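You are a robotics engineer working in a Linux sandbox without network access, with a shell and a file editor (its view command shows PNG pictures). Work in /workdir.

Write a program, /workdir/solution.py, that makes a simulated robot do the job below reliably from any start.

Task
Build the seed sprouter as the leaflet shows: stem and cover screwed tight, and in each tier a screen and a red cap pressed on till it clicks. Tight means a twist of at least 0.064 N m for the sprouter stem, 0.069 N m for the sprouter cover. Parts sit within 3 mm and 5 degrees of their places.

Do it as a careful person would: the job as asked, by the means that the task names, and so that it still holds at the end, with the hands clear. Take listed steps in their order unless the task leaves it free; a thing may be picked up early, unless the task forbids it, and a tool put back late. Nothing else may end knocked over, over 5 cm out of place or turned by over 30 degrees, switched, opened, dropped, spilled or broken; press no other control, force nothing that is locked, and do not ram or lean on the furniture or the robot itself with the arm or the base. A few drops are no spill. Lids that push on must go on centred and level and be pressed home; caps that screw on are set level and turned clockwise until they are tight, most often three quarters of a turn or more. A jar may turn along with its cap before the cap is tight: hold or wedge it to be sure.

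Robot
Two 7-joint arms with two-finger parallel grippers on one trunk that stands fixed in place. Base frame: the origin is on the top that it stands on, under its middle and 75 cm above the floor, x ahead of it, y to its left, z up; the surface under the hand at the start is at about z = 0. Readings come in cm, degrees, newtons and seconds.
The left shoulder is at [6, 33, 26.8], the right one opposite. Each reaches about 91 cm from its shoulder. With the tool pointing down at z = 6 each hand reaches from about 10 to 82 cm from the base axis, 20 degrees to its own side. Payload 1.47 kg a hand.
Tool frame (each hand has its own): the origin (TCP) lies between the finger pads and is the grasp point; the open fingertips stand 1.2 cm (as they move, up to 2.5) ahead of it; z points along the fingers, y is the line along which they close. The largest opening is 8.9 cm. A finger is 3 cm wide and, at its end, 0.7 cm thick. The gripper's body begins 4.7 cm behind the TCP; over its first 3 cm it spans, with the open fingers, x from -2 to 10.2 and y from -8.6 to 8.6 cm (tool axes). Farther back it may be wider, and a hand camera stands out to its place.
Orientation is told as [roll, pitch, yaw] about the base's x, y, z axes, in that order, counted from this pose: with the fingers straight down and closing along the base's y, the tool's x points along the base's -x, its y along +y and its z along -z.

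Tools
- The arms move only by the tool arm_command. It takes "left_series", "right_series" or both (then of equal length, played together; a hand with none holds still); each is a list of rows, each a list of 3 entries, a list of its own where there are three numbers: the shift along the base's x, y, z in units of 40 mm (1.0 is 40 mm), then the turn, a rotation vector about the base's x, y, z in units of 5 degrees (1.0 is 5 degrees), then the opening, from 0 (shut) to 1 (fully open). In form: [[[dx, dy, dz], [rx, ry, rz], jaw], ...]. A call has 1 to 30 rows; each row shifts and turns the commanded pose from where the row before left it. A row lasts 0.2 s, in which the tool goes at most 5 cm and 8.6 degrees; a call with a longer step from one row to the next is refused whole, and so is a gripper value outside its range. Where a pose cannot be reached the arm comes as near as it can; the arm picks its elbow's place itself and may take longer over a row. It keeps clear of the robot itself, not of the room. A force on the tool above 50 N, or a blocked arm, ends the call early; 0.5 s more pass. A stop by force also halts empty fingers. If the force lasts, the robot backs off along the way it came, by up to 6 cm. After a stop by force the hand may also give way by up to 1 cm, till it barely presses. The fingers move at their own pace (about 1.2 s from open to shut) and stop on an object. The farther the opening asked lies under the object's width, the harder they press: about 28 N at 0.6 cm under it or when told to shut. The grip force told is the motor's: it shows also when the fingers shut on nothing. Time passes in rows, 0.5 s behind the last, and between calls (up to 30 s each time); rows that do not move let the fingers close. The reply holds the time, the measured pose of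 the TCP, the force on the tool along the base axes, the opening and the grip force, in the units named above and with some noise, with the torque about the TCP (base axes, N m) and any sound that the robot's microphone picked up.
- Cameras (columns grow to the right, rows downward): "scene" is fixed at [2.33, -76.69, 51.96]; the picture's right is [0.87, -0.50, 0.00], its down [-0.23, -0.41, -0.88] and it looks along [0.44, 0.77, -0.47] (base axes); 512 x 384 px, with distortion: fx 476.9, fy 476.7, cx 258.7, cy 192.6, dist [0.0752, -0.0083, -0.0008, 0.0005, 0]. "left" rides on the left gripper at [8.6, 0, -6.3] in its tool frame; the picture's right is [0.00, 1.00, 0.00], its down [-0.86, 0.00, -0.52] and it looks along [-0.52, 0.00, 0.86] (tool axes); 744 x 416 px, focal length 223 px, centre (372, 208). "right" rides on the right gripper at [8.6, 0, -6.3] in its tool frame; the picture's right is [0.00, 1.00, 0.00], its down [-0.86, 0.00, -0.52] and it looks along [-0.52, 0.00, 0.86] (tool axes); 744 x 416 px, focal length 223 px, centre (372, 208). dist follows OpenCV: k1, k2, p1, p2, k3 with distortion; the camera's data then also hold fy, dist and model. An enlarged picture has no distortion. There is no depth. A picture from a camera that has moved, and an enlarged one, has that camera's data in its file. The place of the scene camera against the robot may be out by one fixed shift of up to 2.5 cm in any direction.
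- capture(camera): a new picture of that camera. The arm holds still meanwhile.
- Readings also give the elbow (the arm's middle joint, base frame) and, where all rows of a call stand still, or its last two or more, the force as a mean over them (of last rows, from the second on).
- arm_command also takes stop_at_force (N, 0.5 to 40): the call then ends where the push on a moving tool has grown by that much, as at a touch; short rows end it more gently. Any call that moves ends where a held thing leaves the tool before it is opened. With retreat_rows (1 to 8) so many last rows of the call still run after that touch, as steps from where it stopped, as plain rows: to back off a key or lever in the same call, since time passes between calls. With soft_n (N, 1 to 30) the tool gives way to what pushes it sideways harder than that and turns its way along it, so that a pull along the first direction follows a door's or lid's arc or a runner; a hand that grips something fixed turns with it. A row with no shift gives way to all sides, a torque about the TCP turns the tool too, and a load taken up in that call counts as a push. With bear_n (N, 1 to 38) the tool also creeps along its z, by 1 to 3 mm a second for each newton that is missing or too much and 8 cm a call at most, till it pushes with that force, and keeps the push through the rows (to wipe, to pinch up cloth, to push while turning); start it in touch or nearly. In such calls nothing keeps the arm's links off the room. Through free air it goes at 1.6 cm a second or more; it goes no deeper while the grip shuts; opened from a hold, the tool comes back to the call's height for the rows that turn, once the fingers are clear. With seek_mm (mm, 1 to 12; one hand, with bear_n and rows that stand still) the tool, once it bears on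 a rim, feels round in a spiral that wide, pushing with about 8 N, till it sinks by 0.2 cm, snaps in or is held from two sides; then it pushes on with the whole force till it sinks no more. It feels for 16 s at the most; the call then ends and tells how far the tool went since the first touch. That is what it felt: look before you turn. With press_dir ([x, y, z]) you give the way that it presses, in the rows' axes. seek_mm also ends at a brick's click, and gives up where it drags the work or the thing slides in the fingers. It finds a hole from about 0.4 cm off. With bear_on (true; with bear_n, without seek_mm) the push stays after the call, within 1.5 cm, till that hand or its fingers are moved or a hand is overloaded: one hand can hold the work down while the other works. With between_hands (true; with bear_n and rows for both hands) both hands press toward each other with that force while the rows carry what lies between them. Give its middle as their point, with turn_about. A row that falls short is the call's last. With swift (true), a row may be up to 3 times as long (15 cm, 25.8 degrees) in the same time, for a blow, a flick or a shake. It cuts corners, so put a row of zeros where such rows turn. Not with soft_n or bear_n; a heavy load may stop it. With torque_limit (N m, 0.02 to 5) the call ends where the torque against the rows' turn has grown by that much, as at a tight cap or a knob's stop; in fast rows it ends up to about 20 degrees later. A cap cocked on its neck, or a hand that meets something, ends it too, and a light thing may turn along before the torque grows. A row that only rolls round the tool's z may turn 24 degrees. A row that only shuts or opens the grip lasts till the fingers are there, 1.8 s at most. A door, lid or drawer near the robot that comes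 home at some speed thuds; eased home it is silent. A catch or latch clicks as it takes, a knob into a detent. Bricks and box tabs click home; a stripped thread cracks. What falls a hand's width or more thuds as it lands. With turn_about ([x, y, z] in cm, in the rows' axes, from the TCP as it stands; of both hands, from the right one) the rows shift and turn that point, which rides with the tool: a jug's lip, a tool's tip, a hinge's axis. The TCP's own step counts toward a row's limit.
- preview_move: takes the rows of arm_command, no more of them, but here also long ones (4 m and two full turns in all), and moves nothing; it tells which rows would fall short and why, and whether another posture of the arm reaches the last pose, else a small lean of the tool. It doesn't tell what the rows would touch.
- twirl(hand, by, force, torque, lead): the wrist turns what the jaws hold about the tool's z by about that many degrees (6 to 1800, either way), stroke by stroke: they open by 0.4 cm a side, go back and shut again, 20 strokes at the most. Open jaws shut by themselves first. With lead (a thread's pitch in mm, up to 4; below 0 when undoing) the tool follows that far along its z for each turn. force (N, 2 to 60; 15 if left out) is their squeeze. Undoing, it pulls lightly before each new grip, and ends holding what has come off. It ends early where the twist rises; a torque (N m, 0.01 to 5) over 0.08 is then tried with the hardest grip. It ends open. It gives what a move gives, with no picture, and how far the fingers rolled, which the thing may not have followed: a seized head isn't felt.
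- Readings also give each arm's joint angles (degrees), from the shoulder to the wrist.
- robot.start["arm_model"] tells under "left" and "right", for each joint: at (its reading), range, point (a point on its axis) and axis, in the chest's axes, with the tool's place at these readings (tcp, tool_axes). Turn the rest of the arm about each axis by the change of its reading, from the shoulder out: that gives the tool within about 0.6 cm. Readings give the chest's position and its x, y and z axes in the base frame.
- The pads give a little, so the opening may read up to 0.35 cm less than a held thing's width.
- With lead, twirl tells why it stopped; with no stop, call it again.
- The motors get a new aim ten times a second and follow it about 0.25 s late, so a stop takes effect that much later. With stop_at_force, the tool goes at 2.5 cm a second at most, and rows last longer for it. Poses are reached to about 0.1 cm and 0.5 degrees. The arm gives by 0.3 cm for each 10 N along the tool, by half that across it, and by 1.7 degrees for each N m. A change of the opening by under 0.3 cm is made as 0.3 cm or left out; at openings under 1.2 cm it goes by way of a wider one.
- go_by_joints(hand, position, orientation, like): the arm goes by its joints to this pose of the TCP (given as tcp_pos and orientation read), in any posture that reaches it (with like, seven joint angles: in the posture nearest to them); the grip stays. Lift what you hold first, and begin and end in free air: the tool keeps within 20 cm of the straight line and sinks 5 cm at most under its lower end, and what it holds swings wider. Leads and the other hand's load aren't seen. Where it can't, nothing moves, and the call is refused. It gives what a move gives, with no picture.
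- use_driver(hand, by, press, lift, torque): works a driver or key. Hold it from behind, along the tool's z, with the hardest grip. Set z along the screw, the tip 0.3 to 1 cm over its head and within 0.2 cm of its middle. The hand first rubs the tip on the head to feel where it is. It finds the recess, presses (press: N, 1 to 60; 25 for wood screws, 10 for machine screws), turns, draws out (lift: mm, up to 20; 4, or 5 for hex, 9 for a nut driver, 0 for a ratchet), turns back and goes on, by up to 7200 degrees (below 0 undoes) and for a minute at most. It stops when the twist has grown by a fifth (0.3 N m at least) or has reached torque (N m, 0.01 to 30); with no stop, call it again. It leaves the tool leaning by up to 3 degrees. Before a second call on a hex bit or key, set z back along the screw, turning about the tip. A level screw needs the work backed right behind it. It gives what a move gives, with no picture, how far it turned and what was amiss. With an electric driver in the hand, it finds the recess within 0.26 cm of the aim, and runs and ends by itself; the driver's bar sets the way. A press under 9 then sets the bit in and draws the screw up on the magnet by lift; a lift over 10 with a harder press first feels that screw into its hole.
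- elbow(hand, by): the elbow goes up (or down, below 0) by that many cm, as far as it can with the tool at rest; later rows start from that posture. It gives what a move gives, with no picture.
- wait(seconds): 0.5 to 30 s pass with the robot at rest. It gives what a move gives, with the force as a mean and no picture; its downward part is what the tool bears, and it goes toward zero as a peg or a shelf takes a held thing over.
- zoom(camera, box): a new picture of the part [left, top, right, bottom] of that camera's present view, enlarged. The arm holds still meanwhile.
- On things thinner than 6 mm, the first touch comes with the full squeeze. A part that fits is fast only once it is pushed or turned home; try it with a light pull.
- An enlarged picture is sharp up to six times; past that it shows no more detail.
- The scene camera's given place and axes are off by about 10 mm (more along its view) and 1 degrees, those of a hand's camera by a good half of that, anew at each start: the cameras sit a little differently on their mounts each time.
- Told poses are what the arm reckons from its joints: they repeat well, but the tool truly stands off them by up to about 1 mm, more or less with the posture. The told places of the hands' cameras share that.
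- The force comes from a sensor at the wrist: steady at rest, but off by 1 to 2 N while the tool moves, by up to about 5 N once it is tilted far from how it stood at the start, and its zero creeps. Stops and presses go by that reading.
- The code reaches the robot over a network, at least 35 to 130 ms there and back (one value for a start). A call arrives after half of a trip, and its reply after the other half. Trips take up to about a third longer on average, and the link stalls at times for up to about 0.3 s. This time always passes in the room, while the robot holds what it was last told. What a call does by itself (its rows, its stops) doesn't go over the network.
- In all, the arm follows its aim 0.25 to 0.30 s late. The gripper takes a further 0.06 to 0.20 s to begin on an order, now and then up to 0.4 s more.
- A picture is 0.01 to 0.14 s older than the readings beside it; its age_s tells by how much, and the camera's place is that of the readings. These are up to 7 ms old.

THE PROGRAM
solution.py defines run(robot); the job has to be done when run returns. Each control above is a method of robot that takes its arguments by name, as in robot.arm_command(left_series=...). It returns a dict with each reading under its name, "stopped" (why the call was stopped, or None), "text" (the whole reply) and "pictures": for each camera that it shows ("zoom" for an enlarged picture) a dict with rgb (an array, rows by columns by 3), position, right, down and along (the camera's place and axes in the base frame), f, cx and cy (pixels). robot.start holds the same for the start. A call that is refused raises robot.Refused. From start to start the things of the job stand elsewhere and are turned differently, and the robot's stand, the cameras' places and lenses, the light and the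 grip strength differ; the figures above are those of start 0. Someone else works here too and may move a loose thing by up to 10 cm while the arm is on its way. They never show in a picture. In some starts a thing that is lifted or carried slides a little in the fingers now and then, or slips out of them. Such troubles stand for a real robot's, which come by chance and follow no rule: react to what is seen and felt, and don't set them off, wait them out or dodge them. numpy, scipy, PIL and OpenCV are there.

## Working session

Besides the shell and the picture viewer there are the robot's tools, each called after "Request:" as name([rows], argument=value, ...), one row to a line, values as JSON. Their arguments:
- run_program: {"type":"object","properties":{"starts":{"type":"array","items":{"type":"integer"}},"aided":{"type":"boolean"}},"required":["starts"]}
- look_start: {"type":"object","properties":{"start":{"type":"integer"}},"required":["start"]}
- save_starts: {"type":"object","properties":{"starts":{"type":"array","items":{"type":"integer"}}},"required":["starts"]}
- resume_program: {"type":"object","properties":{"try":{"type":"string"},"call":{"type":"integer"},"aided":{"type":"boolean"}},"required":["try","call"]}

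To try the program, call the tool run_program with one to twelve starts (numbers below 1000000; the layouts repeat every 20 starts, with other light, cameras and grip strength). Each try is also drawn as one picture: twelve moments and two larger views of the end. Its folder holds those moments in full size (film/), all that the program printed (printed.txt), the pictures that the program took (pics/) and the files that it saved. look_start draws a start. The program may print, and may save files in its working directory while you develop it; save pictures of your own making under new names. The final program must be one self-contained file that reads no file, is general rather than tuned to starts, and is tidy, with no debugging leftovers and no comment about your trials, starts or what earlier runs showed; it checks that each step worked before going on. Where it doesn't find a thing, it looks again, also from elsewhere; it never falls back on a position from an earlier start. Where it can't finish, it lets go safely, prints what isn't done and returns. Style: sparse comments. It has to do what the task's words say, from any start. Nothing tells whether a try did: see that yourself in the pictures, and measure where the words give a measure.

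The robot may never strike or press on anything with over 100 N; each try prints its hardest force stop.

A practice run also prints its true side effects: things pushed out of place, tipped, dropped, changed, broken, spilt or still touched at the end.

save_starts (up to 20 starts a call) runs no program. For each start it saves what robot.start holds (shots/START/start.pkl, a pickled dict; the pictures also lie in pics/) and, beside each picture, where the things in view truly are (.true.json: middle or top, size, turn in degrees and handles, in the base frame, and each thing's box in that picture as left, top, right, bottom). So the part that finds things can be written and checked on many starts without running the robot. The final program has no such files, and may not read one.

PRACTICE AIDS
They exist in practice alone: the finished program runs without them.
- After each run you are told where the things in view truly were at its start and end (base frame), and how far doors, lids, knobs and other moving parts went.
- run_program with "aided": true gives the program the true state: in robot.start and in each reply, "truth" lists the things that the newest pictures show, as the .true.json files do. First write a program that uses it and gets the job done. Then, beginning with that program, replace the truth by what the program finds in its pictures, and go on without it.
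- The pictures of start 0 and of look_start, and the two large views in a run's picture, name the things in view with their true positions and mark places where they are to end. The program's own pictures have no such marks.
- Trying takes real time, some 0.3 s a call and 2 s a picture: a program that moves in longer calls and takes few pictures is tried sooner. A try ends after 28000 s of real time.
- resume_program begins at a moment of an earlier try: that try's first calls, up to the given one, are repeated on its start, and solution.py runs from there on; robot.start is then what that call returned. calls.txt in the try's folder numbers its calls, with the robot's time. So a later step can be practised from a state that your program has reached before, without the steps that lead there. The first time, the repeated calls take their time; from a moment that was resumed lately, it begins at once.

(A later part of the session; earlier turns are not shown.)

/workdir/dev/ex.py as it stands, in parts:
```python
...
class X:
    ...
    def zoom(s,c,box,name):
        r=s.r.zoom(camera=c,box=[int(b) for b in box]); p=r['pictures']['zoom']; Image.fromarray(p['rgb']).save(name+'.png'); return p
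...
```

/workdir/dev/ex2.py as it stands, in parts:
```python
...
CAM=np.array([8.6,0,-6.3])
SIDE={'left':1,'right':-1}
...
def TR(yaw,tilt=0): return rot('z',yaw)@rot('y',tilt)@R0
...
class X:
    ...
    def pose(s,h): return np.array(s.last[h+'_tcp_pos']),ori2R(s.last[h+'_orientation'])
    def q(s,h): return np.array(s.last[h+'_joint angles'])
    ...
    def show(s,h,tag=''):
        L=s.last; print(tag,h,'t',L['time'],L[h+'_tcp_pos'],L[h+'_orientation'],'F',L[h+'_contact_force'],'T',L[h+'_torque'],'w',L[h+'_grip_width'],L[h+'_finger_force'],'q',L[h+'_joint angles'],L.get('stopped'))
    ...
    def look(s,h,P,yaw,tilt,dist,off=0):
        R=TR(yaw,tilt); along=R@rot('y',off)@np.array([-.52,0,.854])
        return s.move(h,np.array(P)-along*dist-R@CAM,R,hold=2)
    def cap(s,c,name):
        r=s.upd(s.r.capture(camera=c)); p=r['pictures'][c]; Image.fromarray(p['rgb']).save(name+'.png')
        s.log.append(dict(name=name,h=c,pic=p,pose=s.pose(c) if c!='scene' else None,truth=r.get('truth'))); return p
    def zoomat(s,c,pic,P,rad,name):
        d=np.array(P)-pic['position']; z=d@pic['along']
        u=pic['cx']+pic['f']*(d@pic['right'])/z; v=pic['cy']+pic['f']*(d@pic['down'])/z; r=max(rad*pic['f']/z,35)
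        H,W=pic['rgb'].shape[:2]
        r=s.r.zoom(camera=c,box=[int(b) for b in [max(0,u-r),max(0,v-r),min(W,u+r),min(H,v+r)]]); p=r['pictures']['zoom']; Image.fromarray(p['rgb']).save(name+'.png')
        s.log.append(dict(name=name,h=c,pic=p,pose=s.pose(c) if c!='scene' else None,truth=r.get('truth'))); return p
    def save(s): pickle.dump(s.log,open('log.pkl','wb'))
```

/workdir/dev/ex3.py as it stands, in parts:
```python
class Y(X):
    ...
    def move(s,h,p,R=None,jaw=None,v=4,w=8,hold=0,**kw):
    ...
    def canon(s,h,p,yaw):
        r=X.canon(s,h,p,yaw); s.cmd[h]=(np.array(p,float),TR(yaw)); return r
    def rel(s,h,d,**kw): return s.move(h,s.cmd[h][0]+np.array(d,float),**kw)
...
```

View /tmp/a.png

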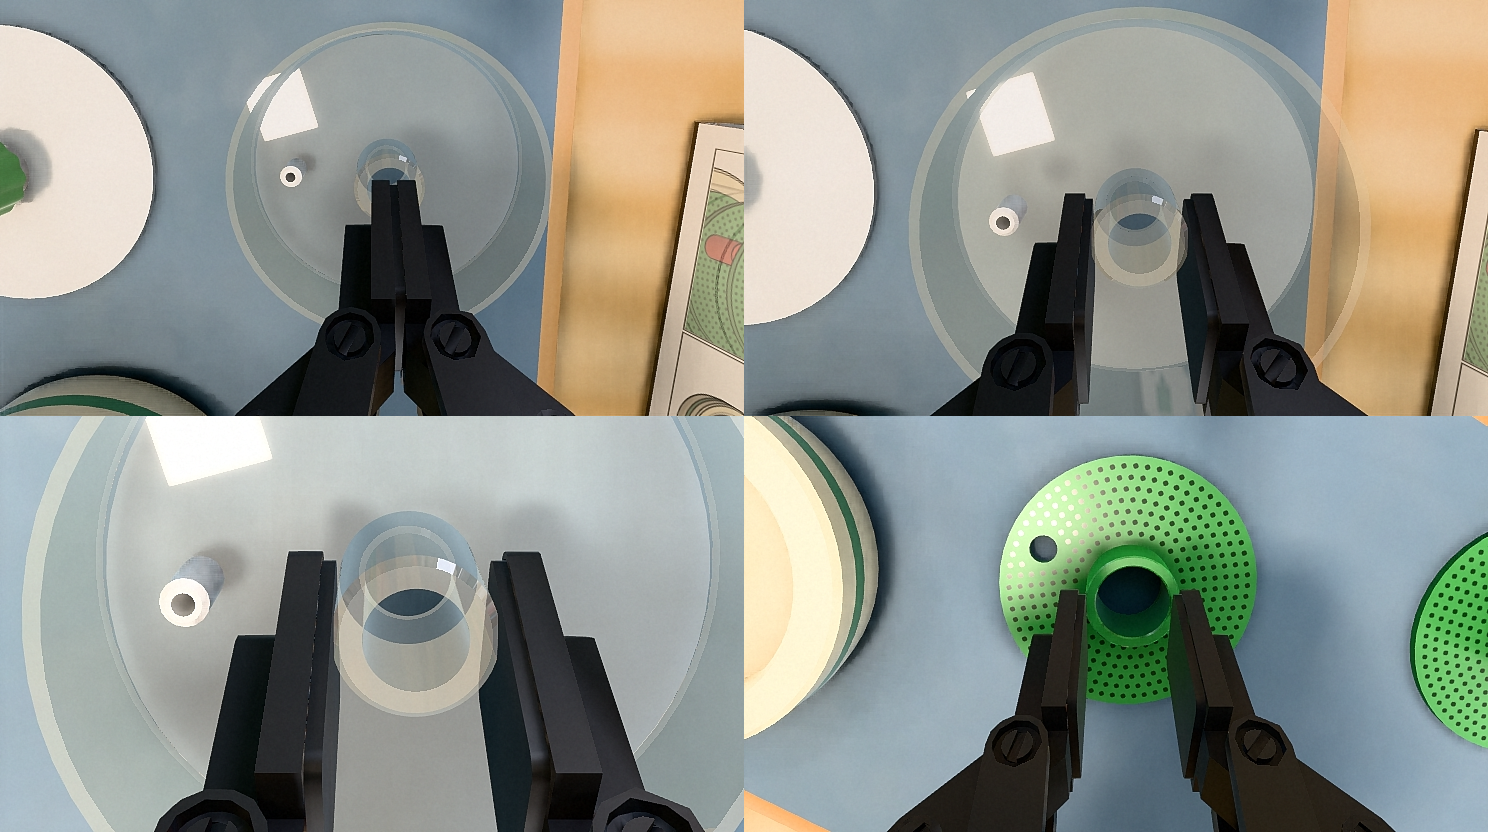

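```bash
cd /workdir; cat dev/ex2.py dev/ex3.py > solution.py; cat >> solution.py <<'E'
def run(robot):
    x=Y(robot); T={}
    rng=np.random.default_rng(int(robot.start['right_tcp_pos'][2]*100))
    def note(tr):
        for t in tr or []:
            if 'size' in t: T[(t['name'],round(t['centre'][0]),round(t['centre'][1]))]=t
    note(robot.start['truth'])
    def told(h):
        p,R=x.pose(h); return dict(position=p+R@CAM,right=R[:,1],down=R@[-.856,0,-.517],along=R@[-.517,0,.856],f=222.8,cx=372,cy=208,rgb=np.zeros((416,744)))
    def z(h,P,rad,name): x.zoomat(h,told(h),P,rad,name); x.log[-1]['P']=np.array(P); x.log[-1]['q']=x.q(h); x.log[-1]['w']=x.last[h+'_grip_width']
    for h in SIDE: x.rel(h,[0,0,max(0,33-x.cmd[h][0][2])])
    x.canon('left',[25,55,35],-90); x.canon('right',[25,-55,35],90)
    for h,s in SIDE.items():
        for i,y in enumerate((32,10)):
            R=TR(-90*s,14)
            x.move(h,np.array([36,s*y,40])-R@CAM,R,hold=1)
            x.cap(h,f'wide_{h}{i}'); note(x.log[-1]['truth'])
            r=robot.zoom(camera=h,box=[150,6,594,254]); x.log.append(dict(name=f'surv_{h}{i}',h=h,pic=r['pictures']['zoom'],pose=x.pose(h)))
        B=np.array([t for k,t in T.items() if k[0]=='sprouter base'][0]['centre'])
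        for i,(yaw,tilt,dist,off) in enumerate([(-90,-22,30,0),(-30,25,26,0),(-90,10,26,25),(-180,25,26,12),(-270,-15,30,0),(-270,30,26,-5)]):
            x.look(h,B,yaw*s,tilt,dist,off); x.show(h,i); z(h,B,7.5,f'cal_{h}{i}')
        x.move(h,x.cmd[h][0]*[1,1,0]+[0,0,28],TR(-180*s,0))
        k=0
        for key,t in sorted(T.items(),key=lambda a:abs(a[0][2])):
            c=np.array(t['centre']); n=key[0].split()[-1]
            if n not in('tier','screen','cap','cover','stem') or (c[1]>2)!=(s>0): continue
            az=np.degrees(np.arctan2(c[1]-33*s,c[0]-6)); near=np.hypot(c[1]-33*s,c[0]-6)<25
            yaw=az-180+(rng.uniform(-120,120) if not near else rng.choice([-1,1])*rng.uniform(90,130))
            R=TR(yaw,22 if n!='stem' else 0)
            x.move(h,c*[1,1,0]+[0,0,15 if n!='stem' else 13.5]-R@[.3,0,2.5],R,hold=2); x.show(h,n)
            z(h,c,{'cap':2,'stem':7}.get(n,7.5),f'{n}_{h}{k}'); x.log[-1]['t']=t; k+=1
        x.rel(h,[0,0,15]); x.canon(h,[25,55*s,35],-90*s)
    x.log.append(dict(name='truth',T=list(T.values())))
    x.save()
E
```

```text
(no output)
```

Request:
run_program(starts=[0,2,4,6,7,8,9,11,12,13,16,17], aided=true)

```text
start 0: the program ran to its end; ended at 129 s after 70 calls; force stops 0; side effects: none; picture: runs/010_start0/film.png
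truly, at the start (base frame, cm): sprouter tier middle [47.5, 15.5, 2.4], turned -90.0 degrees; seed screen middle [42.0, -14.3, 2.0], turned -178.0 degrees; sprouter tier middle [51.2, 33.5, 2.4], turned 82.0 degrees; seed screen middle [48.5, -29.8, 2.0], turned -18.0 degrees; sprouter tier middle [27.8, 29.9, 2.4], turned -98.0 degrees; seed screen middle [21.5, -18.8, 1.6], turned 94.0 degrees; sprouter stem middle [49.5, 0.0, 6.0], turned -90.0 degrees; siphon cap middle [22.4, -30.2, 0.8], turned -172.0 degrees; siphon cap middle [23.9, -10.0, 0.8], turned 88.0 degrees; siphon cap middle [50.3, -7.7, 1.7], turned -175.0 degrees; sprouter cover middle [32.5, 15.5, 2.5], turned -90.0 degrees; sprouter base middle [35.0, 0.0, 3.0], turned -90.0 degrees; sprouter work board middle [40.0, 0.0, 1.1], turned -90.0 degrees; orange t-shirt middle [73.6, 29.3, 3.2], its own corners (two of the hem, then the upper outer ends) [[75.0, 21.1, 0.2], [73.2, 27.9, 0.2], [83.9, 33.9, 0.1], [66.1, 23.6, 0.1]], the middle of its top edge [76.1, 37.0, 0.6], 19% lying open; sprouter leaflet middle [68.9, -4.2, 13.3], turned -93.0 degrees
truly, at the end (base frame, cm): sprouter tier middle [47.5, 15.5, 2.4], turned -90.0 degrees; seed screen middle [42.0, -14.3, 2.0], turned -178.0 degrees; sprouter tier middle [51.2, 33.5, 2.4], turned 82.0 degrees; seed screen middle [48.5, -29.8, 2.0], turned -18.0 degrees; sprouter tier middle [27.8, 29.9, 2.4], turned -98.0 degrees; seed screen middle [21.5, -18.8, 1.6], turned 94.0 degrees; sprouter stem middle [49.5, 0.0, 6.0], turned -90.0 degrees; siphon cap middle [22.4, -30.2, 0.8], turned -172.0 degrees; siphon cap middle [23.9, -10.0, 0.8], turned 88.0 degrees; siphon cap middle [50.3, -7.7, 1.7], turned -175.0 degrees; sprouter cover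 middle [32.5, 15.5, 2.5], turned -90.0 degrees
-48.5, 51.3, 72.1] None
tier left t 49.3 [28.08, 31.02, 17.24] [0.1, 22.2, 75.9] F [-0.1, -0.2, 0.1] T [0.04, -0.01, -0.01] w 8.87 0.1 q [-117.1, 97.7, 118.0, 157.5, -47.0, 96.4, -57.9] None
tier left t 51.7 [50.91, 34.61, 17.29] [0.1, 22.0, 104.7] F [-0.4, -0.1, 0.5] T [0.04, -0.04, 0.02] w 8.87 0.1 q [-90.4, 81.1, 103.5, 125.2, -61.0, 78.6, -39.4] None
0 right t 64.3 [35.03, -13.74, 18.29] [0.0, -22.0, 89.8] F [-0.3, 0.3, 0.2] T [-0.06, -0.07, -0.03] w 8.87 0.1 q [-29.6, -39.9, 47.0, 150.5, 55.6, 67.2, 74.2] None
1 right t 68.2 [36.96, 1.14, 19.46] [-0.2, 25.2, 30.2] F [0.3, 0.3, -0.3] T [-0.05, 0.1, 0.0] w 8.87 0.1 q [-80.8, -47.7, 101.8, 92.0, 40.9, 104.3, 165.3] None
2 right t 71.7 [35.01, 9.07, 21.24] [0.0, 10.1, 90.0] F [0.2, 0.0, 0.1] T [0.01, 0.04, -0.01] w 8.87 0.0 q [-63.2, -40.1, 102.2, 97.3, 31.7, 81.9, 123.1] None
3 right t 76.0 [27.34, 0.02, 19.61] [0.3, 25.1, -179.8] F [0.0, -0.1, 0.2] T [0.01, -0.02, 0.0] w 8.87 0.0 q [6.0, -36.9, 59.1, 146.9, 13.1, 42.5, 53.7] None
4 right t 80.2 [35.02, 11.74, 19.8] [-0.1, -14.9, -90.1] F [0.5, 0.4, 0.2] T [-0.05, 0.08, -0.03] w 8.87 0.0 q [15.1, 40.6, 64.0, 86.1, -38.7, 91.3, -7.3] None
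5 right t 82.7 [35.03, -1.47, 19.13] [0.1, 30.1, -90.1] F [-0.7, 0.3, 0.3] T [-0.07, -0.13, -0.06] w 8.87 0.1 q [-67.5, 49.9, 107.0, 146.4, -42.9, 36.6, -19.7] None
stem right t 88.7 [49.21, -0.07, 16.07] [-0.1, 0.1, -178.4] F [0.1, 0.4, 0.0] T [-0.06, 0.0, -0.01] w 8.87 0.2 q [-94.8, -28.4, 124.2, 104.7, 26.7, 61.1, 17.7] None
cap right t 91.6 [49.34, -8.48, 17.23] [-0.2, 22.2, -141.8] F [-0.1, 0.3, 0.2] T [-0.05, -0.05, -0.02] w 8.87 0.0 q [-84.3, 6.1, 112.8, 137.9, -3.9, 22.7, -7.4] None
cap right t 94.9 [23.91, -11.2, 17.24] [0.1, 22.1, -86.8] F [-0.3, 0.3, 0.0] T [-0.04, -0.07, -0.02] w 8.87 0.1 q [-102.5, 61.0, 136.4, 169.2, -28.8, 49.2, -29.6] None
screen right t 100.2 [41.0, -13.86, 17.25] [-0.1, 22.0, 153.4] F [0.0, -0.2, 0.7] T [0.04, 0.01, 0.0] w 8.87 0.0 q [-114.5, 17.1, 152.1, 145.3, -39.4, 47.0, 91.3] None
screen right t 107.9 [22.74, -19.38, 17.27] [-0.2, 22.0, -20.2] F [0.0, 0.5, -0.2] T [-0.08, 0.03, 0.03] w 8.87 0.1 q [-86.0, 76.2, 119.7, 155.0, -35.5, 88.5, -87.9] None
screen right t 115.5 [47.31, -29.5, 17.29] [0.1, 21.9, 153.6] F [0.0, 0.2, 0.0] T [-0.03, -0.03, -0.02] w 8.87 0.0 q [-125.1, 22.8, 134.7, 147.4, -47.8, 40.3, 71.0] None
cap right t 122.0 [22.72, -31.59, 17.21] [-0.2, 21.8, -67.2] F [-0.1, 0.4, 0.0] T [-0.06, -0.03, 0.0] w 8.87 0.2 q [-138.3, 83.9, 127.6, 164.8, -30.5, 90.7, -82.4] None

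start 2: the program ran to its end; ended at 139 s after 70 calls; force stops 0; side effects: none; picture: runs/010_start2/film.png
truly, at the start (base frame, cm): sprouter tier middle [41.5, 15.5, 2.4], turned -139.0 degrees; seed screen middle [45.6, -16.0, 2.0], turned -108.0 degrees; sprouter tier middle [47.0, 32.3, 2.4], turned 93.0 degrees; seed screen middle [47.5, -28.5, 2.0], turned -90.0 degrees; sprouter tier middle [33.0, 30.0, 2.4], turned -90.0 degrees; seed screen middle [25.3, -17.4, 2.0], turned 52.0 degrees; sprouter stem middle [49.5, 0.0, 6.0], turned -90.0 degrees; siphon cap middle [23.2, -29.9, 0.8], turned 164.0 degrees; siphon cap middle [23.6, 1.7, 0.8], turned 50.0 degrees; siphon cap middle [50.8, -6.8, 1.7], turned -153.0 degrees; sprouter cover middle [22.1, 15.6, 2.2], turned -88.0 degrees; sprouter leaflet middle [67.5, -4.0, 13.3], turned -90.0 degrees; sprouter base middle [35.0, 0.0, 3.0], turned -90.0 degrees; sprouter work board middle [40.0, 0.0, 1.1], turned -90.0 degrees
truly, at the end (base frame, cm): sprouter tier middle [41.5, 15.5, 2.4], turned -139.0 degrees; seed screen middle [45.6, -16.0, 2.0], turned -108.0 degrees; sprouter tier middle [47.0, 32.3, 2.4], turned 93.0 degrees; seed screen middle [47.5, -28.5, 2.0], turned -90.0 degrees; sprouter tier middle [33.0, 30.0, 2.4], turned -90.0 degrees; seed screen middle [25.3, -17.4, 2.0], turned 52.0 degrees; sprouter stem middle [49.5, 0.0, 6.0], turned -90.0 degrees; siphon cap middle [23.2, -29.9, 0.8], turned 164.0 degrees; siphon cap middle [23.6, 1.7, 0.8], turned 50.0 degrees; siphon cap middle [50.8, -6.8, 1.7], turned -153.0 degrees; sprouter cover middle [22.1, 15.6, 2.2], turned -88.0 degrees
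.3, -26.4, 77.0, 149.5] None
tier left t 58.0 [32.97, 31.07, 17.31] [-0.1, 22.0, 85.7] F [0.0, 0.0, 0.0] T [-0.01, 0.0, 0.0] w 8.88 0.1 q [-108.6, 100.4, 115.4, 152.1, -55.3, 95.8, -45.8] None
tier left t 61.3 [45.91, 32.89, 17.34] [-0.1, 22.1, 143.8] F [0.3, -0.1, -0.1] T [0.01, 0.03, 0.0] w 8.88 0.1 q [-102.3, 84.8, 109.2, 145.9, -74.8, 74.5, 9.7] None
0 right t 74.7 [35.03, -13.73, 18.27] [0.0, -21.8, 90.1] F [1.0, -0.9, 0.2] T [0.13, 0.14, 0.06] w 8.88 0.0 q [-30.2, -40.2, 47.6, 150.4, 55.7, 67.6, 73.9] None
1 right t 78.6 [36.94, 1.12, 19.45] [-0.1, 25.1, 30.0] F [-0.2, 0.2, 0.1] T [-0.02, -0.03, 0.01] w 8.88 0.1 q [-80.6, -47.9, 101.4, 92.2, 41.2, 104.4, 165.2] None
2 right t 82.0 [35.02, 9.06, 21.22] [0.1, 9.9, 89.9] F [-0.7, 0.3, 0.2] T [-0.03, -0.11, 0.02] w 8.88 0.0 q [-63.2, -40.2, 102.1, 97.4, 32.0, 82.0, 123.0] None
3 right t 86.2 [27.33, 0.04, 19.57] [-0.1, 25.0, -179.9] F [-0.7, 0.7, 0.1] T [-0.08, -0.1, -0.03] w 8.88 0.1 q [6.3, -36.9, 58.8, 147.2, 13.5, 42.1, 53.4] None
4 right t 90.5 [35.0, 11.74, 19.85] [-0.1, -15.0, -89.9] F [-0.9, 0.7, 0.6] T [-0.08, -0.13, 0.03] w 8.88 0.0 q [15.1, 40.6, 64.1, 86.0, -38.9, 91.5, -7.5] None
5 right t 92.9 [35.0, -1.49, 19.1] [0.0, 30.1, -90.0] F [1.4, -1.0, -0.4] T [0.16, 0.18, 0.12] w 8.88 0.1 q [-67.4, 49.9, 106.8, 146.3, -42.5, 36.6, -20.2] None
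stem right t 101.3 [49.79, -0.28, 15.97] [0.1, -0.2, -46.7] F [0.0, 0.3, 0.3] T [-0.04, 0.0, 0.0] w 8.88 0.0 q [-99.9, -26.5, 130.0, 104.3, 23.1, 60.0, -112.1] None
cap right t 106.5 [22.46, 1.71, 17.15] [0.2, 22.2, 178.5] F [-0.6, 0.8, 0.0] T [-0.11, -0.09, -0.03] w 8.88 0.0 q [-69.8, 18.3, 146.0, 144.3, -40.6, 54.2, 104.1] None
cap right t 110.8 [50.8, -8.03, 17.17] [-0.3, 22.0, -94.5] F [1.2, -0.7, -0.2] T [0.13, 0.16, 0.07] w 8.88 0.0 q [-55.4, 54.3, 90.5, 121.3, -46.8, 53.2, -29.8] None
screen right t 113.0 [44.94, -16.97, 17.12] [-0.1, 22.3, -122.4] F [0.6, -0.3, -0.3] T [0.06, 0.07, 0.05] w 8.88 0.1 q [-88.7, 48.3, 106.6, 145.5, -50.3, 42.5, -4.4] None
screen right t 117.5 [26.44, -17.94, 17.19] [0.1, 21.9, -31.7] F [1.5, -0.6, -0.4] T [0.1, 0.23, 0.02] w 8.88 0.0 q [-83.1, 76.5, 115.6, 151.2, -39.9, 84.9, -78.0] None
screen right t 125.3 [46.85, -27.6, 17.18] [-0.1, 21.9, 132.3] F [-1.4, 1.2, 0.3] T [-0.15, -0.19, 0.02] w 8.88 0.1 q [-116.7, 18.1, 133.9, 142.4, -45.0, 49.8, 95.0] None
cap right t 132.2 [23.9, -30.79, 17.22] [-0.1, 22.2, -57.3] F [1.5, -0.7, -0.4] T [0.13, 0.22, 0.06] w 8.88 0.1 q [-122.5, 90.4, 121.8, 160.3, -37.7, 96.9, -78.8] None

start 4: the program ran to its end; ended at 138 s after 70 calls; force stops 0; side effects: none; picture: runs/010_start4/film.png
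truly, at the start (base frame, cm): sprouter tier middle [43.5, 16.7, 2.4], turned -80.0 degrees; seed screen middle [42.5, -15.0, 2.0], turned -90.0 degrees; sprouter tier middle [42.3, 33.6, 2.4], turned -148.0 degrees; seed screen middle [42.9, -27.4, 2.0], turned -105.0 degrees; sprouter tier middle [28.0, 30.0, 2.4], turned -90.0 degrees; seed screen middle [21.9, -28.1, 2.0], turned 70.0 degrees; sprouter stem middle [44.5, 0.0, 6.0], turned -90.0 degrees; siphon cap middle [15.0, 3.3, 0.8], turned -48.0 degrees; siphon cap middle [15.0, -17.7, 0.8], turned 7.0 degrees; siphon cap middle [30.3, -19.6, 1.7], turned 146.0 degrees; sprouter cover middle [27.5, 15.5, 2.5], turned -90.0 degrees; sprouter leaflet middle [63.8, -4.0, 13.3], turned -90.0 degrees; sprouter work board middle [35.0, 0.0, 1.1], turned -90.0 degrees; sprouter base middle [30.0, 0.0, 3.0], turned -90.0 degrees
truly, at the end (base frame, cm): sprouter tier middle [43.5, 16.7, 2.4], turned -80.0 degrees; seed screen middle [42.5, -15.0, 2.0], turned -90.0 degrees; sprouter tier middle [42.3, 33.6, 2.4], turned -148.0 degrees; seed screen middle [42.9, -27.4, 2.0], turned -105.0 degrees; sprouter tier middle [28.0, 30.0, 2.4], turned -90.0 degrees; seed screen middle [21.9, -28.1, 2.0], turned 70.0 degrees; sprouter stem middle [44.5, 0.0, 6.0], turned -90.0 degrees; siphon cap middle [15.0, 3.3, 0.8], turned -48.0 degrees; siphon cap middle [15.0, -17.7, 0.8], turned 7.0 degrees; siphon cap middle [30.3, -19.6, 1.7], turned 146.0 degrees; sprouter cover middle [27.5, 15.5, 2.5], turned -90.0 degrees
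2, 93.1, 122.0, 146.3, -55.8, 130.6, -158.4] None
tier left t 68.9 [41.16, 33.61, 17.31] [0.0, 22.0, -178.5] F [-0.3, 0.5, -0.3] T [-0.06, -0.05, -0.02] w 8.89 0.1 q [-108.9, 82.8, 117.5, 157.7, -79.4, 80.1, 53.9] None
0 right t 81.8 [30.03, -13.71, 18.28] [-0.3, -22.1, 90.2] F [0.0, 0.3, -0.6] T [0.0, 0.01, -0.01] w 8.89 0.0 q [-20.4, -51.6, 41.5, 158.3, 57.0, 72.2, 76.8] None
1 right t 85.8 [31.97, 1.1, 19.49] [0.0, 25.1, 29.9] F [-0.4, -0.2, -0.3] T [0.02, -0.04, 0.0] w 8.89 0.2 q [-68.3, -47.8, 94.2, 101.1, 42.7, 103.8, 166.1] None
2 right t 89.2 [30.0, 9.04, 21.24] [-0.2, 10.2, 89.9] F [-0.3, 0.3, -0.1] T [-0.04, -0.05, 0.01] w 8.89 0.0 q [-50.9, -42.4, 94.0, 103.3, 34.9, 83.0, 124.5] None
3 right t 93.4 [22.39, 0.06, 19.57] [-0.2, 24.9, 179.8] F [-0.2, 0.2, -0.1] T [0.0, -0.03, 0.0] w 8.89 0.1 q [12.5, -44.2, 59.9, 148.6, 19.5, 47.9, 55.3] None
4 right t 97.6 [30.03, 11.76, 19.8] [-0.1, -15.0, -90.1] F [-0.2, 0.0, 0.0] T [0.01, -0.04, 0.01] w 8.89 0.0 q [14.7, 36.2, 65.8, 93.0, -34.9, 88.5, -3.2] None
5 right t 100.0 [30.0, -1.46, 19.12] [0.0, 30.1, -90.0] F [0.2, 0.4, -0.6] T [-0.01, 0.04, 0.02] w 8.89 0.1 q [-72.0, 51.4, 113.9, 153.6, -44.5, 35.7, -13.5] None
stem right t 107.8 [44.59, -0.32, 15.97] [-0.3, -0.1, -72.5] F [-0.2, 0.2, 0.0] T [-0.01, -0.03, -0.01] w 8.89 0.2 q [-85.8, -20.2, 121.3, 114.1, 20.5, 57.1, -81.9] None
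screen right t 110.2 [43.25, -15.99, 17.23] [-0.1, 22.1, -50.6] F [-0.1, 0.2, -0.4] T [0.0, 0.0, 0.0] w 8.89 0.1 q [-92.9, 2.1, 107.8, 127.6, 20.1, 64.0, -125.0] None
cap right t 116.7 [13.88, -17.0, 17.18] [-0.1, 22.1, 149.5] F [-0.5, 0.3, 0.1] T [-0.03, -0.05, 0.0] w 8.89 0.1 q [-84.1, 56.1, 173.7, 167.9, -23.8, 81.6, 129.8] None
cap right t 118.8 [29.41, -18.66, 17.29] [-0.1, 22.0, 131.5] F [-0.3, 0.2, 0.0] T [-0.02, -0.03, 0.0] w 8.89 0.1 q [-88.4, 45.5, 141.2, 156.5, -48.0, 78.4, 130.0] None
screen right t 125.5 [43.43, -28.34, 17.15] [0.0, 22.1, -61.7] F [-0.1, 0.3, -0.3] T [-0.02, 0.0, 0.0] w 8.89 0.1 q [-79.4, 94.9, 110.9, 126.8, -59.9, 101.1, -64.6] None
   >> right hand out of reach, approached as far as the arm can: row 25 (row 25: the arm would meet the robot's body; short by 0.8 cm and 6.0 degrees)
screen right t 131.8 [23.44, -26.94, 17.19] [-3.3, 18.4, 83.7] F [-0.2, 0.1, 0.1] T [0.01, -0.03, 0.02] w 8.89 0.1 q [-76.6, 81.5, 132.8, 160.1, -48.6, 113.7, -175.8] None
   >> right hand out of reach, approached as far as the arm can: row 1 (row 1: the arm would meet the robot's body; short by 0.9 cm and 0.0 degrees)

start 6: the program ran to its end; ended at 139 s after 71 calls; force stops 0; side effects: none; picture: runs/010_start6/film.png
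truly, at the start (base frame, cm): sprouter tier middle [47.5, 15.5, 2.4], turned -90.0 degrees; seed screen middle [48.9, -16.5, 2.0], turned -90.0 degrees; sprouter tier middle [53.3, 33.3, 2.4], turned 165.0 degrees; seed screen middle [45.1, -31.8, 2.0], turned 49.0 degrees; sprouter tier middle [35.5, 28.0, 2.4], turned 2.0 degrees; seed screen middle [24.5, -28.3, 1.9], turned 34.0 degrees; sprouter stem middle [49.5, 0.0, 6.0], turned -90.0 degrees; siphon cap middle [21.0, -6.0, 0.8], turned -139.0 degrees; siphon cap middle [23.7, -11.5, 0.8], turned -1.0 degrees; siphon cap middle [54.5, -30.0, 1.7], turned -146.0 degrees; sprouter cover middle [19.4, 18.9, 1.6], turned -153.0 degrees; sprouter base middle [35.0, 0.0, 3.0], turned -90.0 degrees; sprouter work board middle [40.0, 0.0, 1.1], turned -90.0 degrees; sprouter leaflet middle [69.3, -4.5, 13.3], turned -93.0 degrees
truly, at the end (base frame, cm): sprouter tier middle [47.5, 15.5, 2.4], turned -90.0 degrees; seed screen middle [48.9, -16.5, 2.0], turned -90.0 degrees; sprouter tier middle [53.3, 33.3, 2.4], turned 165.0 degrees; seed screen middle [45.1, -31.8, 2.0], turned 49.0 degrees; sprouter tier middle [35.5, 28.0, 2.4], turned 2.0 degrees; seed screen middle [24.5, -28.3, 1.9], turned 34.0 degrees; sprouter stem middle [49.5, 0.0, 6.0], turned -90.0 degrees; siphon cap middle [21.0, -6.0, 0.8], turned -139.0 degrees; siphon cap middle [23.7, -11.5, 0.8], turned -1.0 degrees; siphon cap middle [54.5, -30.0, 1.7], turned -146.0 degrees; sprouter cover middle [19.4, 18.9, 1.6], turned -153.0 degrees
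, -36.9, 91.7, -82.5] None
tier left t 56.4 [34.6, 27.14, 17.22] [0.0, 22.0, -136.7] F [0.6, 0.1, 0.4] T [-0.01, 0.08, 0.02] w 8.87 0.0 q [-129.8, 43.8, 155.5, 162.5, -44.7, 60.7, 98.0] None
tier left t 59.5 [52.01, 33.39, 17.25] [-0.2, 22.1, 175.4] F [0.5, -0.2, -0.2] T [0.05, 0.03, 0.02] w 8.87 0.0 q [-108.4, 29.5, 106.9, 141.9, -49.5, 33.3, 29.8] None
0 right t 72.1 [35.01, -13.72, 18.29] [0.0, -21.8, 89.8] F [0.1, -0.2, 0.0] T [-0.01, 0.0, -0.01] w 8.87 0.2 q [-30.2, -40.3, 47.6, 150.4, 55.9, 67.6, 74.2] None
1 right t 76.0 [36.99, 1.15, 19.45] [0.1, 25.0, 30.2] F [-0.3, 0.2, -0.3] T [-0.03, -0.03, 0.0] w 8.87 0.1 q [-80.6, -47.9, 101.4, 92.2, 41.4, 104.3, 165.0] None
2 right t 79.4 [35.0, 9.05, 21.19] [0.0, 10.1, 89.9] F [0.2, 0.0, -0.1] T [0.02, 0.03, 0.0] w 8.87 0.1 q [-63.1, -40.4, 102.0, 97.3, 32.0, 82.1, 123.0] None
3 right t 83.7 [27.37, -0.0, 19.6] [0.0, 25.3, 179.9] F [0.4, 0.2, -0.1] T [-0.02, 0.08, 0.03] w 8.87 0.0 q [6.0, -37.4, 59.2, 147.2, 13.7, 42.1, 53.5] None
4 right t 88.0 [35.01, 11.71, 19.87] [0.1, -15.1, -90.3] F [0.3, 0.2, 0.0] T [-0.01, 0.05, -0.01] w 8.87 0.1 q [15.5, 40.3, 63.5, 86.0, -38.6, 91.4, -7.3] None
5 right t 90.4 [34.98, -1.47, 19.13] [0.0, 29.8, -90.1] F [-0.1, -0.1, 0.3] T [-0.04, -0.02, -0.02] w 8.87 0.1 q [-67.5, 49.5, 107.1, 146.3, -42.1, 36.7, -20.2] None
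stem right t 97.2 [49.36, 0.25, 16.02] [-0.1, -0.2, 109.3] F [0.0, 0.1, 0.1] T [-0.01, 0.0, -0.01] w 8.87 0.1 q [-93.3, -30.5, 121.9, 103.8, 29.3, 62.1, 88.6] None
cap right t 103.7 [21.56, -7.0, 17.39] [0.0, 22.1, -66.1] F [-0.4, 0.0, 0.2] T [-0.04, -0.08, -0.04] w 8.87 0.0 q [-85.0, 55.3, 129.4, 162.6, -27.8, 49.5, -41.8] None
cap right t 110.6 [23.27, -10.34, 17.41] [-0.1, 22.0, 120.3] F [0.2, 0.2, -0.2] T [-0.02, 0.05, 0.0] w 8.87 0.1 q [-85.3, 25.5, 153.4, 147.5, -28.7, 73.5, 144.2] None
screen right t 114.6 [47.95, -16.96, 17.35] [0.0, 21.9, -157.1] F [0.4, -0.1, 0.1] T [0.0, 0.08, 0.03] w 8.87 0.0 q [-82.8, 43.0, 106.3, 142.0, -64.0, 45.2, 42.6] None
screen right t 123.3 [25.14, -27.12, 17.41] [-0.1, 22.1, 70.1] F [0.2, 0.3, -0.1] T [-0.02, 0.04, -0.02] w 8.87 0.0 q [-70.0, 81.6, 124.2, 151.6, -48.9, 119.0, -161.4] None
cap right t 130.9 [54.08, -31.24, 17.41] [-0.3, 21.9, -114.6] F [0.0, -0.1, 0.3] T [-0.03, 0.0, 0.0] w 8.87 0.0 q [-84.9, 73.7, 100.0, 123.7, -60.9, 69.5, -27.4] None
screen right t 133.9 [45.58, -33.06, 17.41] [0.1, 21.9, -72.4] F [-0.3, -0.2, 0.3] T [-0.03, -0.05, -0.04] w 8.87 0.2 q [-89.5, 80.5, 105.4, 125.6, -52.9, 88.6, -68.2] None

start 7: the program ran to its end; ended at 122 s after 69 calls; force stops 0; side effects: none; picture: runs/010_start7/film.png
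truly, at the start (base frame, cm): sprouter tier middle [47.5, 15.5, 2.4], turned -90.0 degrees; seed screen middle [49.6, -14.6, 2.0], turned -76.0 degrees; sprouter tier middle [40.5, 34.4, 2.4], turned 112.0 degrees; seed screen middle [47.5, -28.5, 2.0], turned -90.0 degrees; sprouter tier middle [23.5, 32.6, 2.2], turned -4.0 degrees; seed screen middle [23.3, -26.4, 1.8], turned -91.0 degrees; sprouter stem middle [49.5, 0.0, 6.0], turned -90.0 degrees; siphon cap middle [26.2, 0.6, 1.7], turned -121.0 degrees; siphon cap middle [28.0, -17.6, 1.7], turned -114.0 degrees; siphon cap middle [44.7, -0.2, 1.7], turned -149.0 degrees; sprouter cover middle [25.3, 17.5, 2.5], turned -71.0 degrees; sprouter leaflet middle [67.5, -4.0, 13.3], turned -90.0 degrees; sprouter base middle [35.0, 0.0, 3.0], turned -90.0 degrees; sprouter work board middle [40.0, 0.0, 1.1], turned -90.0 degrees; orange t-shirt middle [73.6, 29.3, 3.2], its own corners (two of the hem, then the upper outer ends) [[75.0, 21.1, 0.2], [73.2, 27.9, 0.2], [83.9, 33.9, 0.1], [66.1, 23.6, 0.1]], the middle of its top edge [76.1, 37.0, 0.6], 19% lying open
truly, at the end (base frame, cm): sprouter tier middle [47.5, 15.5, 2.4], turned -90.0 degrees; seed screen middle [49.6, -14.6, 2.0], turned -76.0 degrees; sprouter tier middle [40.5, 34.4, 2.4], turned 112.0 degrees; seed screen middle [47.5, -28.5, 2.0], turned -90.0 degrees; sprouter tier middle [23.5, 32.6, 2.2], turned -4.0 degrees; seed screen middle [23.3, -26.4, 1.8], turned -91.0 degrees; sprouter stem middle [49.5, 0.0, 6.0], turned -90.0 degrees; siphon cap middle [26.2, 0.6, 1.7], turned -121.0 degrees; siphon cap middle [28.0, -17.6, 1.7], turned -114.0 degrees; siphon cap middle [44.7, -0.2, 1.7], turned -149.0 degrees; sprouter cover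 middle [25.3, 17.5, 2.5], turned -71.0 degrees
, -31.8, 79.7, 155.1] None
tier left t 51.0 [24.01, 31.01, 17.24] [8.0, 13.0, 99.1] F [0.2, -0.1, 0.0] T [0.01, 0.02, -0.01] w 8.87 0.0 q [-116.2, 102.5, 125.6, 162.5, -44.9, 105.0, -28.8] None
tier left t 54.6 [39.73, 32.61, 17.27] [8.0, 13.1, 166.0] F [-0.1, -0.2, 0.1] T [0.03, -0.01, 0.02] w 8.87 0.1 q [-110.1, 79.4, 114.9, 151.6, -62.7, 76.7, 29.4] None
0 right t 67.4 [35.03, -13.71, 18.25] [0.0, -22.0, 89.7] F [0.6, -0.6, 0.3] T [0.07, 0.09, 0.04] w 8.87 0.1 q [-30.0, -40.2, 47.4, 150.5, 55.9, 67.5, 74.2] None
1 right t 71.2 [37.01, 1.1, 19.44] [-0.1, 25.1, 30.0] F [0.0, -0.2, 0.1] T [0.04, -0.01, -0.01] w 8.87 0.1 q [-80.7, -48.0, 101.4, 92.2, 41.2, 104.3, 165.1] None
2 right t 74.6 [34.96, 9.05, 21.23] [0.1, 10.1, 90.0] F [-0.1, 0.0, 0.0] T [0.0, -0.02, 0.01] w 8.87 0.1 q [-63.1, -40.4, 101.9, 97.3, 32.0, 82.2, 122.9] None
3 right t 78.8 [27.31, 0.05, 19.54] [-0.1, 24.9, -179.9] F [-0.1, 0.2, -0.3] T [-0.03, -0.03, -0.01] w 8.87 0.0 q [6.1, -36.9, 58.9, 147.1, 13.5, 42.2, 53.4] None
4 right t 83.1 [34.99, 11.79, 19.84] [-0.2, -15.1, -89.9] F [-0.2, 0.3, -0.1] T [-0.06, -0.03, 0.02] w 8.87 0.1 q [15.3, 41.0, 64.3, 85.7, -39.1, 91.9, -7.3] None
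5 right t 85.5 [34.99, -1.42, 19.11] [0.2, 29.9, -89.9] F [1.0, -0.8, 0.4] T [0.08, 0.14, 0.08] w 8.87 0.0 q [-67.3, 49.7, 106.9, 146.3, -42.7, 36.6, -19.9] None
stem right t 92.5 [49.43, 0.21, 16.0] [0.0, -0.1, 101.7] F [-0.1, 0.2, -0.1] T [-0.03, -0.02, 0.01] w 8.87 0.0 q [-93.6, -30.5, 122.1, 103.7, 29.2, 62.2, 96.2] None
cap right t 96.9 [43.46, -0.74, 17.29] [-0.1, 22.1, -160.4] F [-0.2, 0.0, -0.2] T [0.0, -0.04, 0.0] w 8.87 0.1 q [-77.7, 4.6, 120.1, 136.2, -26.6, 27.8, 43.8] None
cap right t 100.4 [25.85, -0.76, 17.34] [0.0, 22.1, -100.2] F [0.7, -0.5, 0.3] T [0.06, 0.09, 0.04] w 8.87 0.2 q [-74.0, 41.0, 125.0, 156.4, -41.9, 35.2, 4.8] None
screen right t 103.0 [49.36, -15.95, 17.32] [-0.3, 21.9, -99.1] F [0.6, -0.7, 0.1] T [0.09, 0.08, 0.04] w 8.87 0.0 q [-73.6, 50.7, 96.0, 130.6, -41.8, 50.9, -35.0] None
cap right t 106.4 [26.76, -17.96, 17.36] [-0.2, 21.8, -163.7] F [0.2, 0.0, -0.2] T [0.01, 0.02, 0.01] w 8.87 0.1 q [-117.0, 68.7, 156.9, 175.7, -40.3, 58.0, 52.5] None
screen right t 111.9 [24.23, -27.22, 17.33] [0.0, 21.9, -40.0] F [0.6, -0.6, 0.5] T [0.08, 0.06, 0.0] w 8.87 0.1 q [-99.8, 98.7, 119.7, 156.0, -43.3, 105.2, -75.0] None
screen right t 115.3 [47.25, -29.73, 17.34] [-0.1, 21.8, -100.5] F [0.6, -0.5, 0.2] T [0.05, 0.08, 0.05] w 8.87 0.0 q [-90.1, 83.5, 106.1, 132.7, -61.6, 79.3, -35.4] None

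start 8: the program ran to its end; ended at 150 s after 73 calls; force stops 0; side effects: none; picture: runs/010_start8/film.png
truly, at the start (base frame, cm): sprouter tier middle [42.5, 15.5, 2.4], turned -90.0 degrees; seed screen middle [39.0, -14.4, 2.0], turned 12.0 degrees; sprouter tier middle [45.0, 33.5, 2.4], turned -4.0 degrees; seed screen middle [40.1, -30.3, 2.0], turned -161.0 degrees; sprouter tier middle [22.5, 32.1, 2.4], turned 109.0 degrees; seed screen middle [21.3, -25.7, 2.0], turned 17.0 degrees; sprouter stem middle [44.5, 0.0, 6.0], turned -90.0 degrees; siphon cap middle [23.8, -15.4, 1.7], turned -113.0 degrees; siphon cap middle [20.7, -5.0, 1.7], turned -134.0 degrees; siphon cap middle [30.5, -26.8, 1.7], turned 90.0 degrees; sprouter cover middle [19.8, 14.1, 2.4], turned -86.0 degrees; sprouter leaflet middle [62.5, -4.0, 13.3], turned -90.0 degrees; sprouter work board middle [35.0, 0.0, 1.1], turned -90.0 degrees; sprouter base middle [30.0, 0.0, 3.0], turned -90.0 degrees; orange t-shirt middle [68.6, 29.3, 3.2], its own corners (two of the hem, then the upper outer ends) [[70.0, 21.1, 0.2], [68.2, 27.9, 0.2], [78.9, 34.0, 0.1], [61.1, 23.6, 0.1]], the middle of its top edge [71.1, 37.0, 0.6], 19% lying open
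truly, at the end (base frame, cm): sprouter tier middle [42.5, 15.5, 2.4], turned -90.0 degrees; seed screen middle [39.0, -14.4, 2.0], turned 12.0 degrees; sprouter tier middle [45.0, 33.5, 2.4], turned -4.0 degrees; seed screen middle [40.1, -30.3, 2.0], turned -161.0 degrees; sprouter tier middle [22.5, 32.1, 2.4], turned 109.0 degrees; seed screen middle [21.3, -25.7, 2.0], turned 17.0 degrees; sprouter stem middle [44.5, 0.0, 6.0], turned -90.0 degrees; siphon cap middle [23.8, -15.4, 1.7], turned -113.0 degrees; siphon cap middle [20.7, -5.0, 1.7], turned -134.0 degrees; siphon cap middle [30.5, -26.8, 1.7], turned 90.0 degrees; sprouter cover middle [19.8, 14.1, 2.4], turned -86.0 degrees
 cm and 3.0 degrees)
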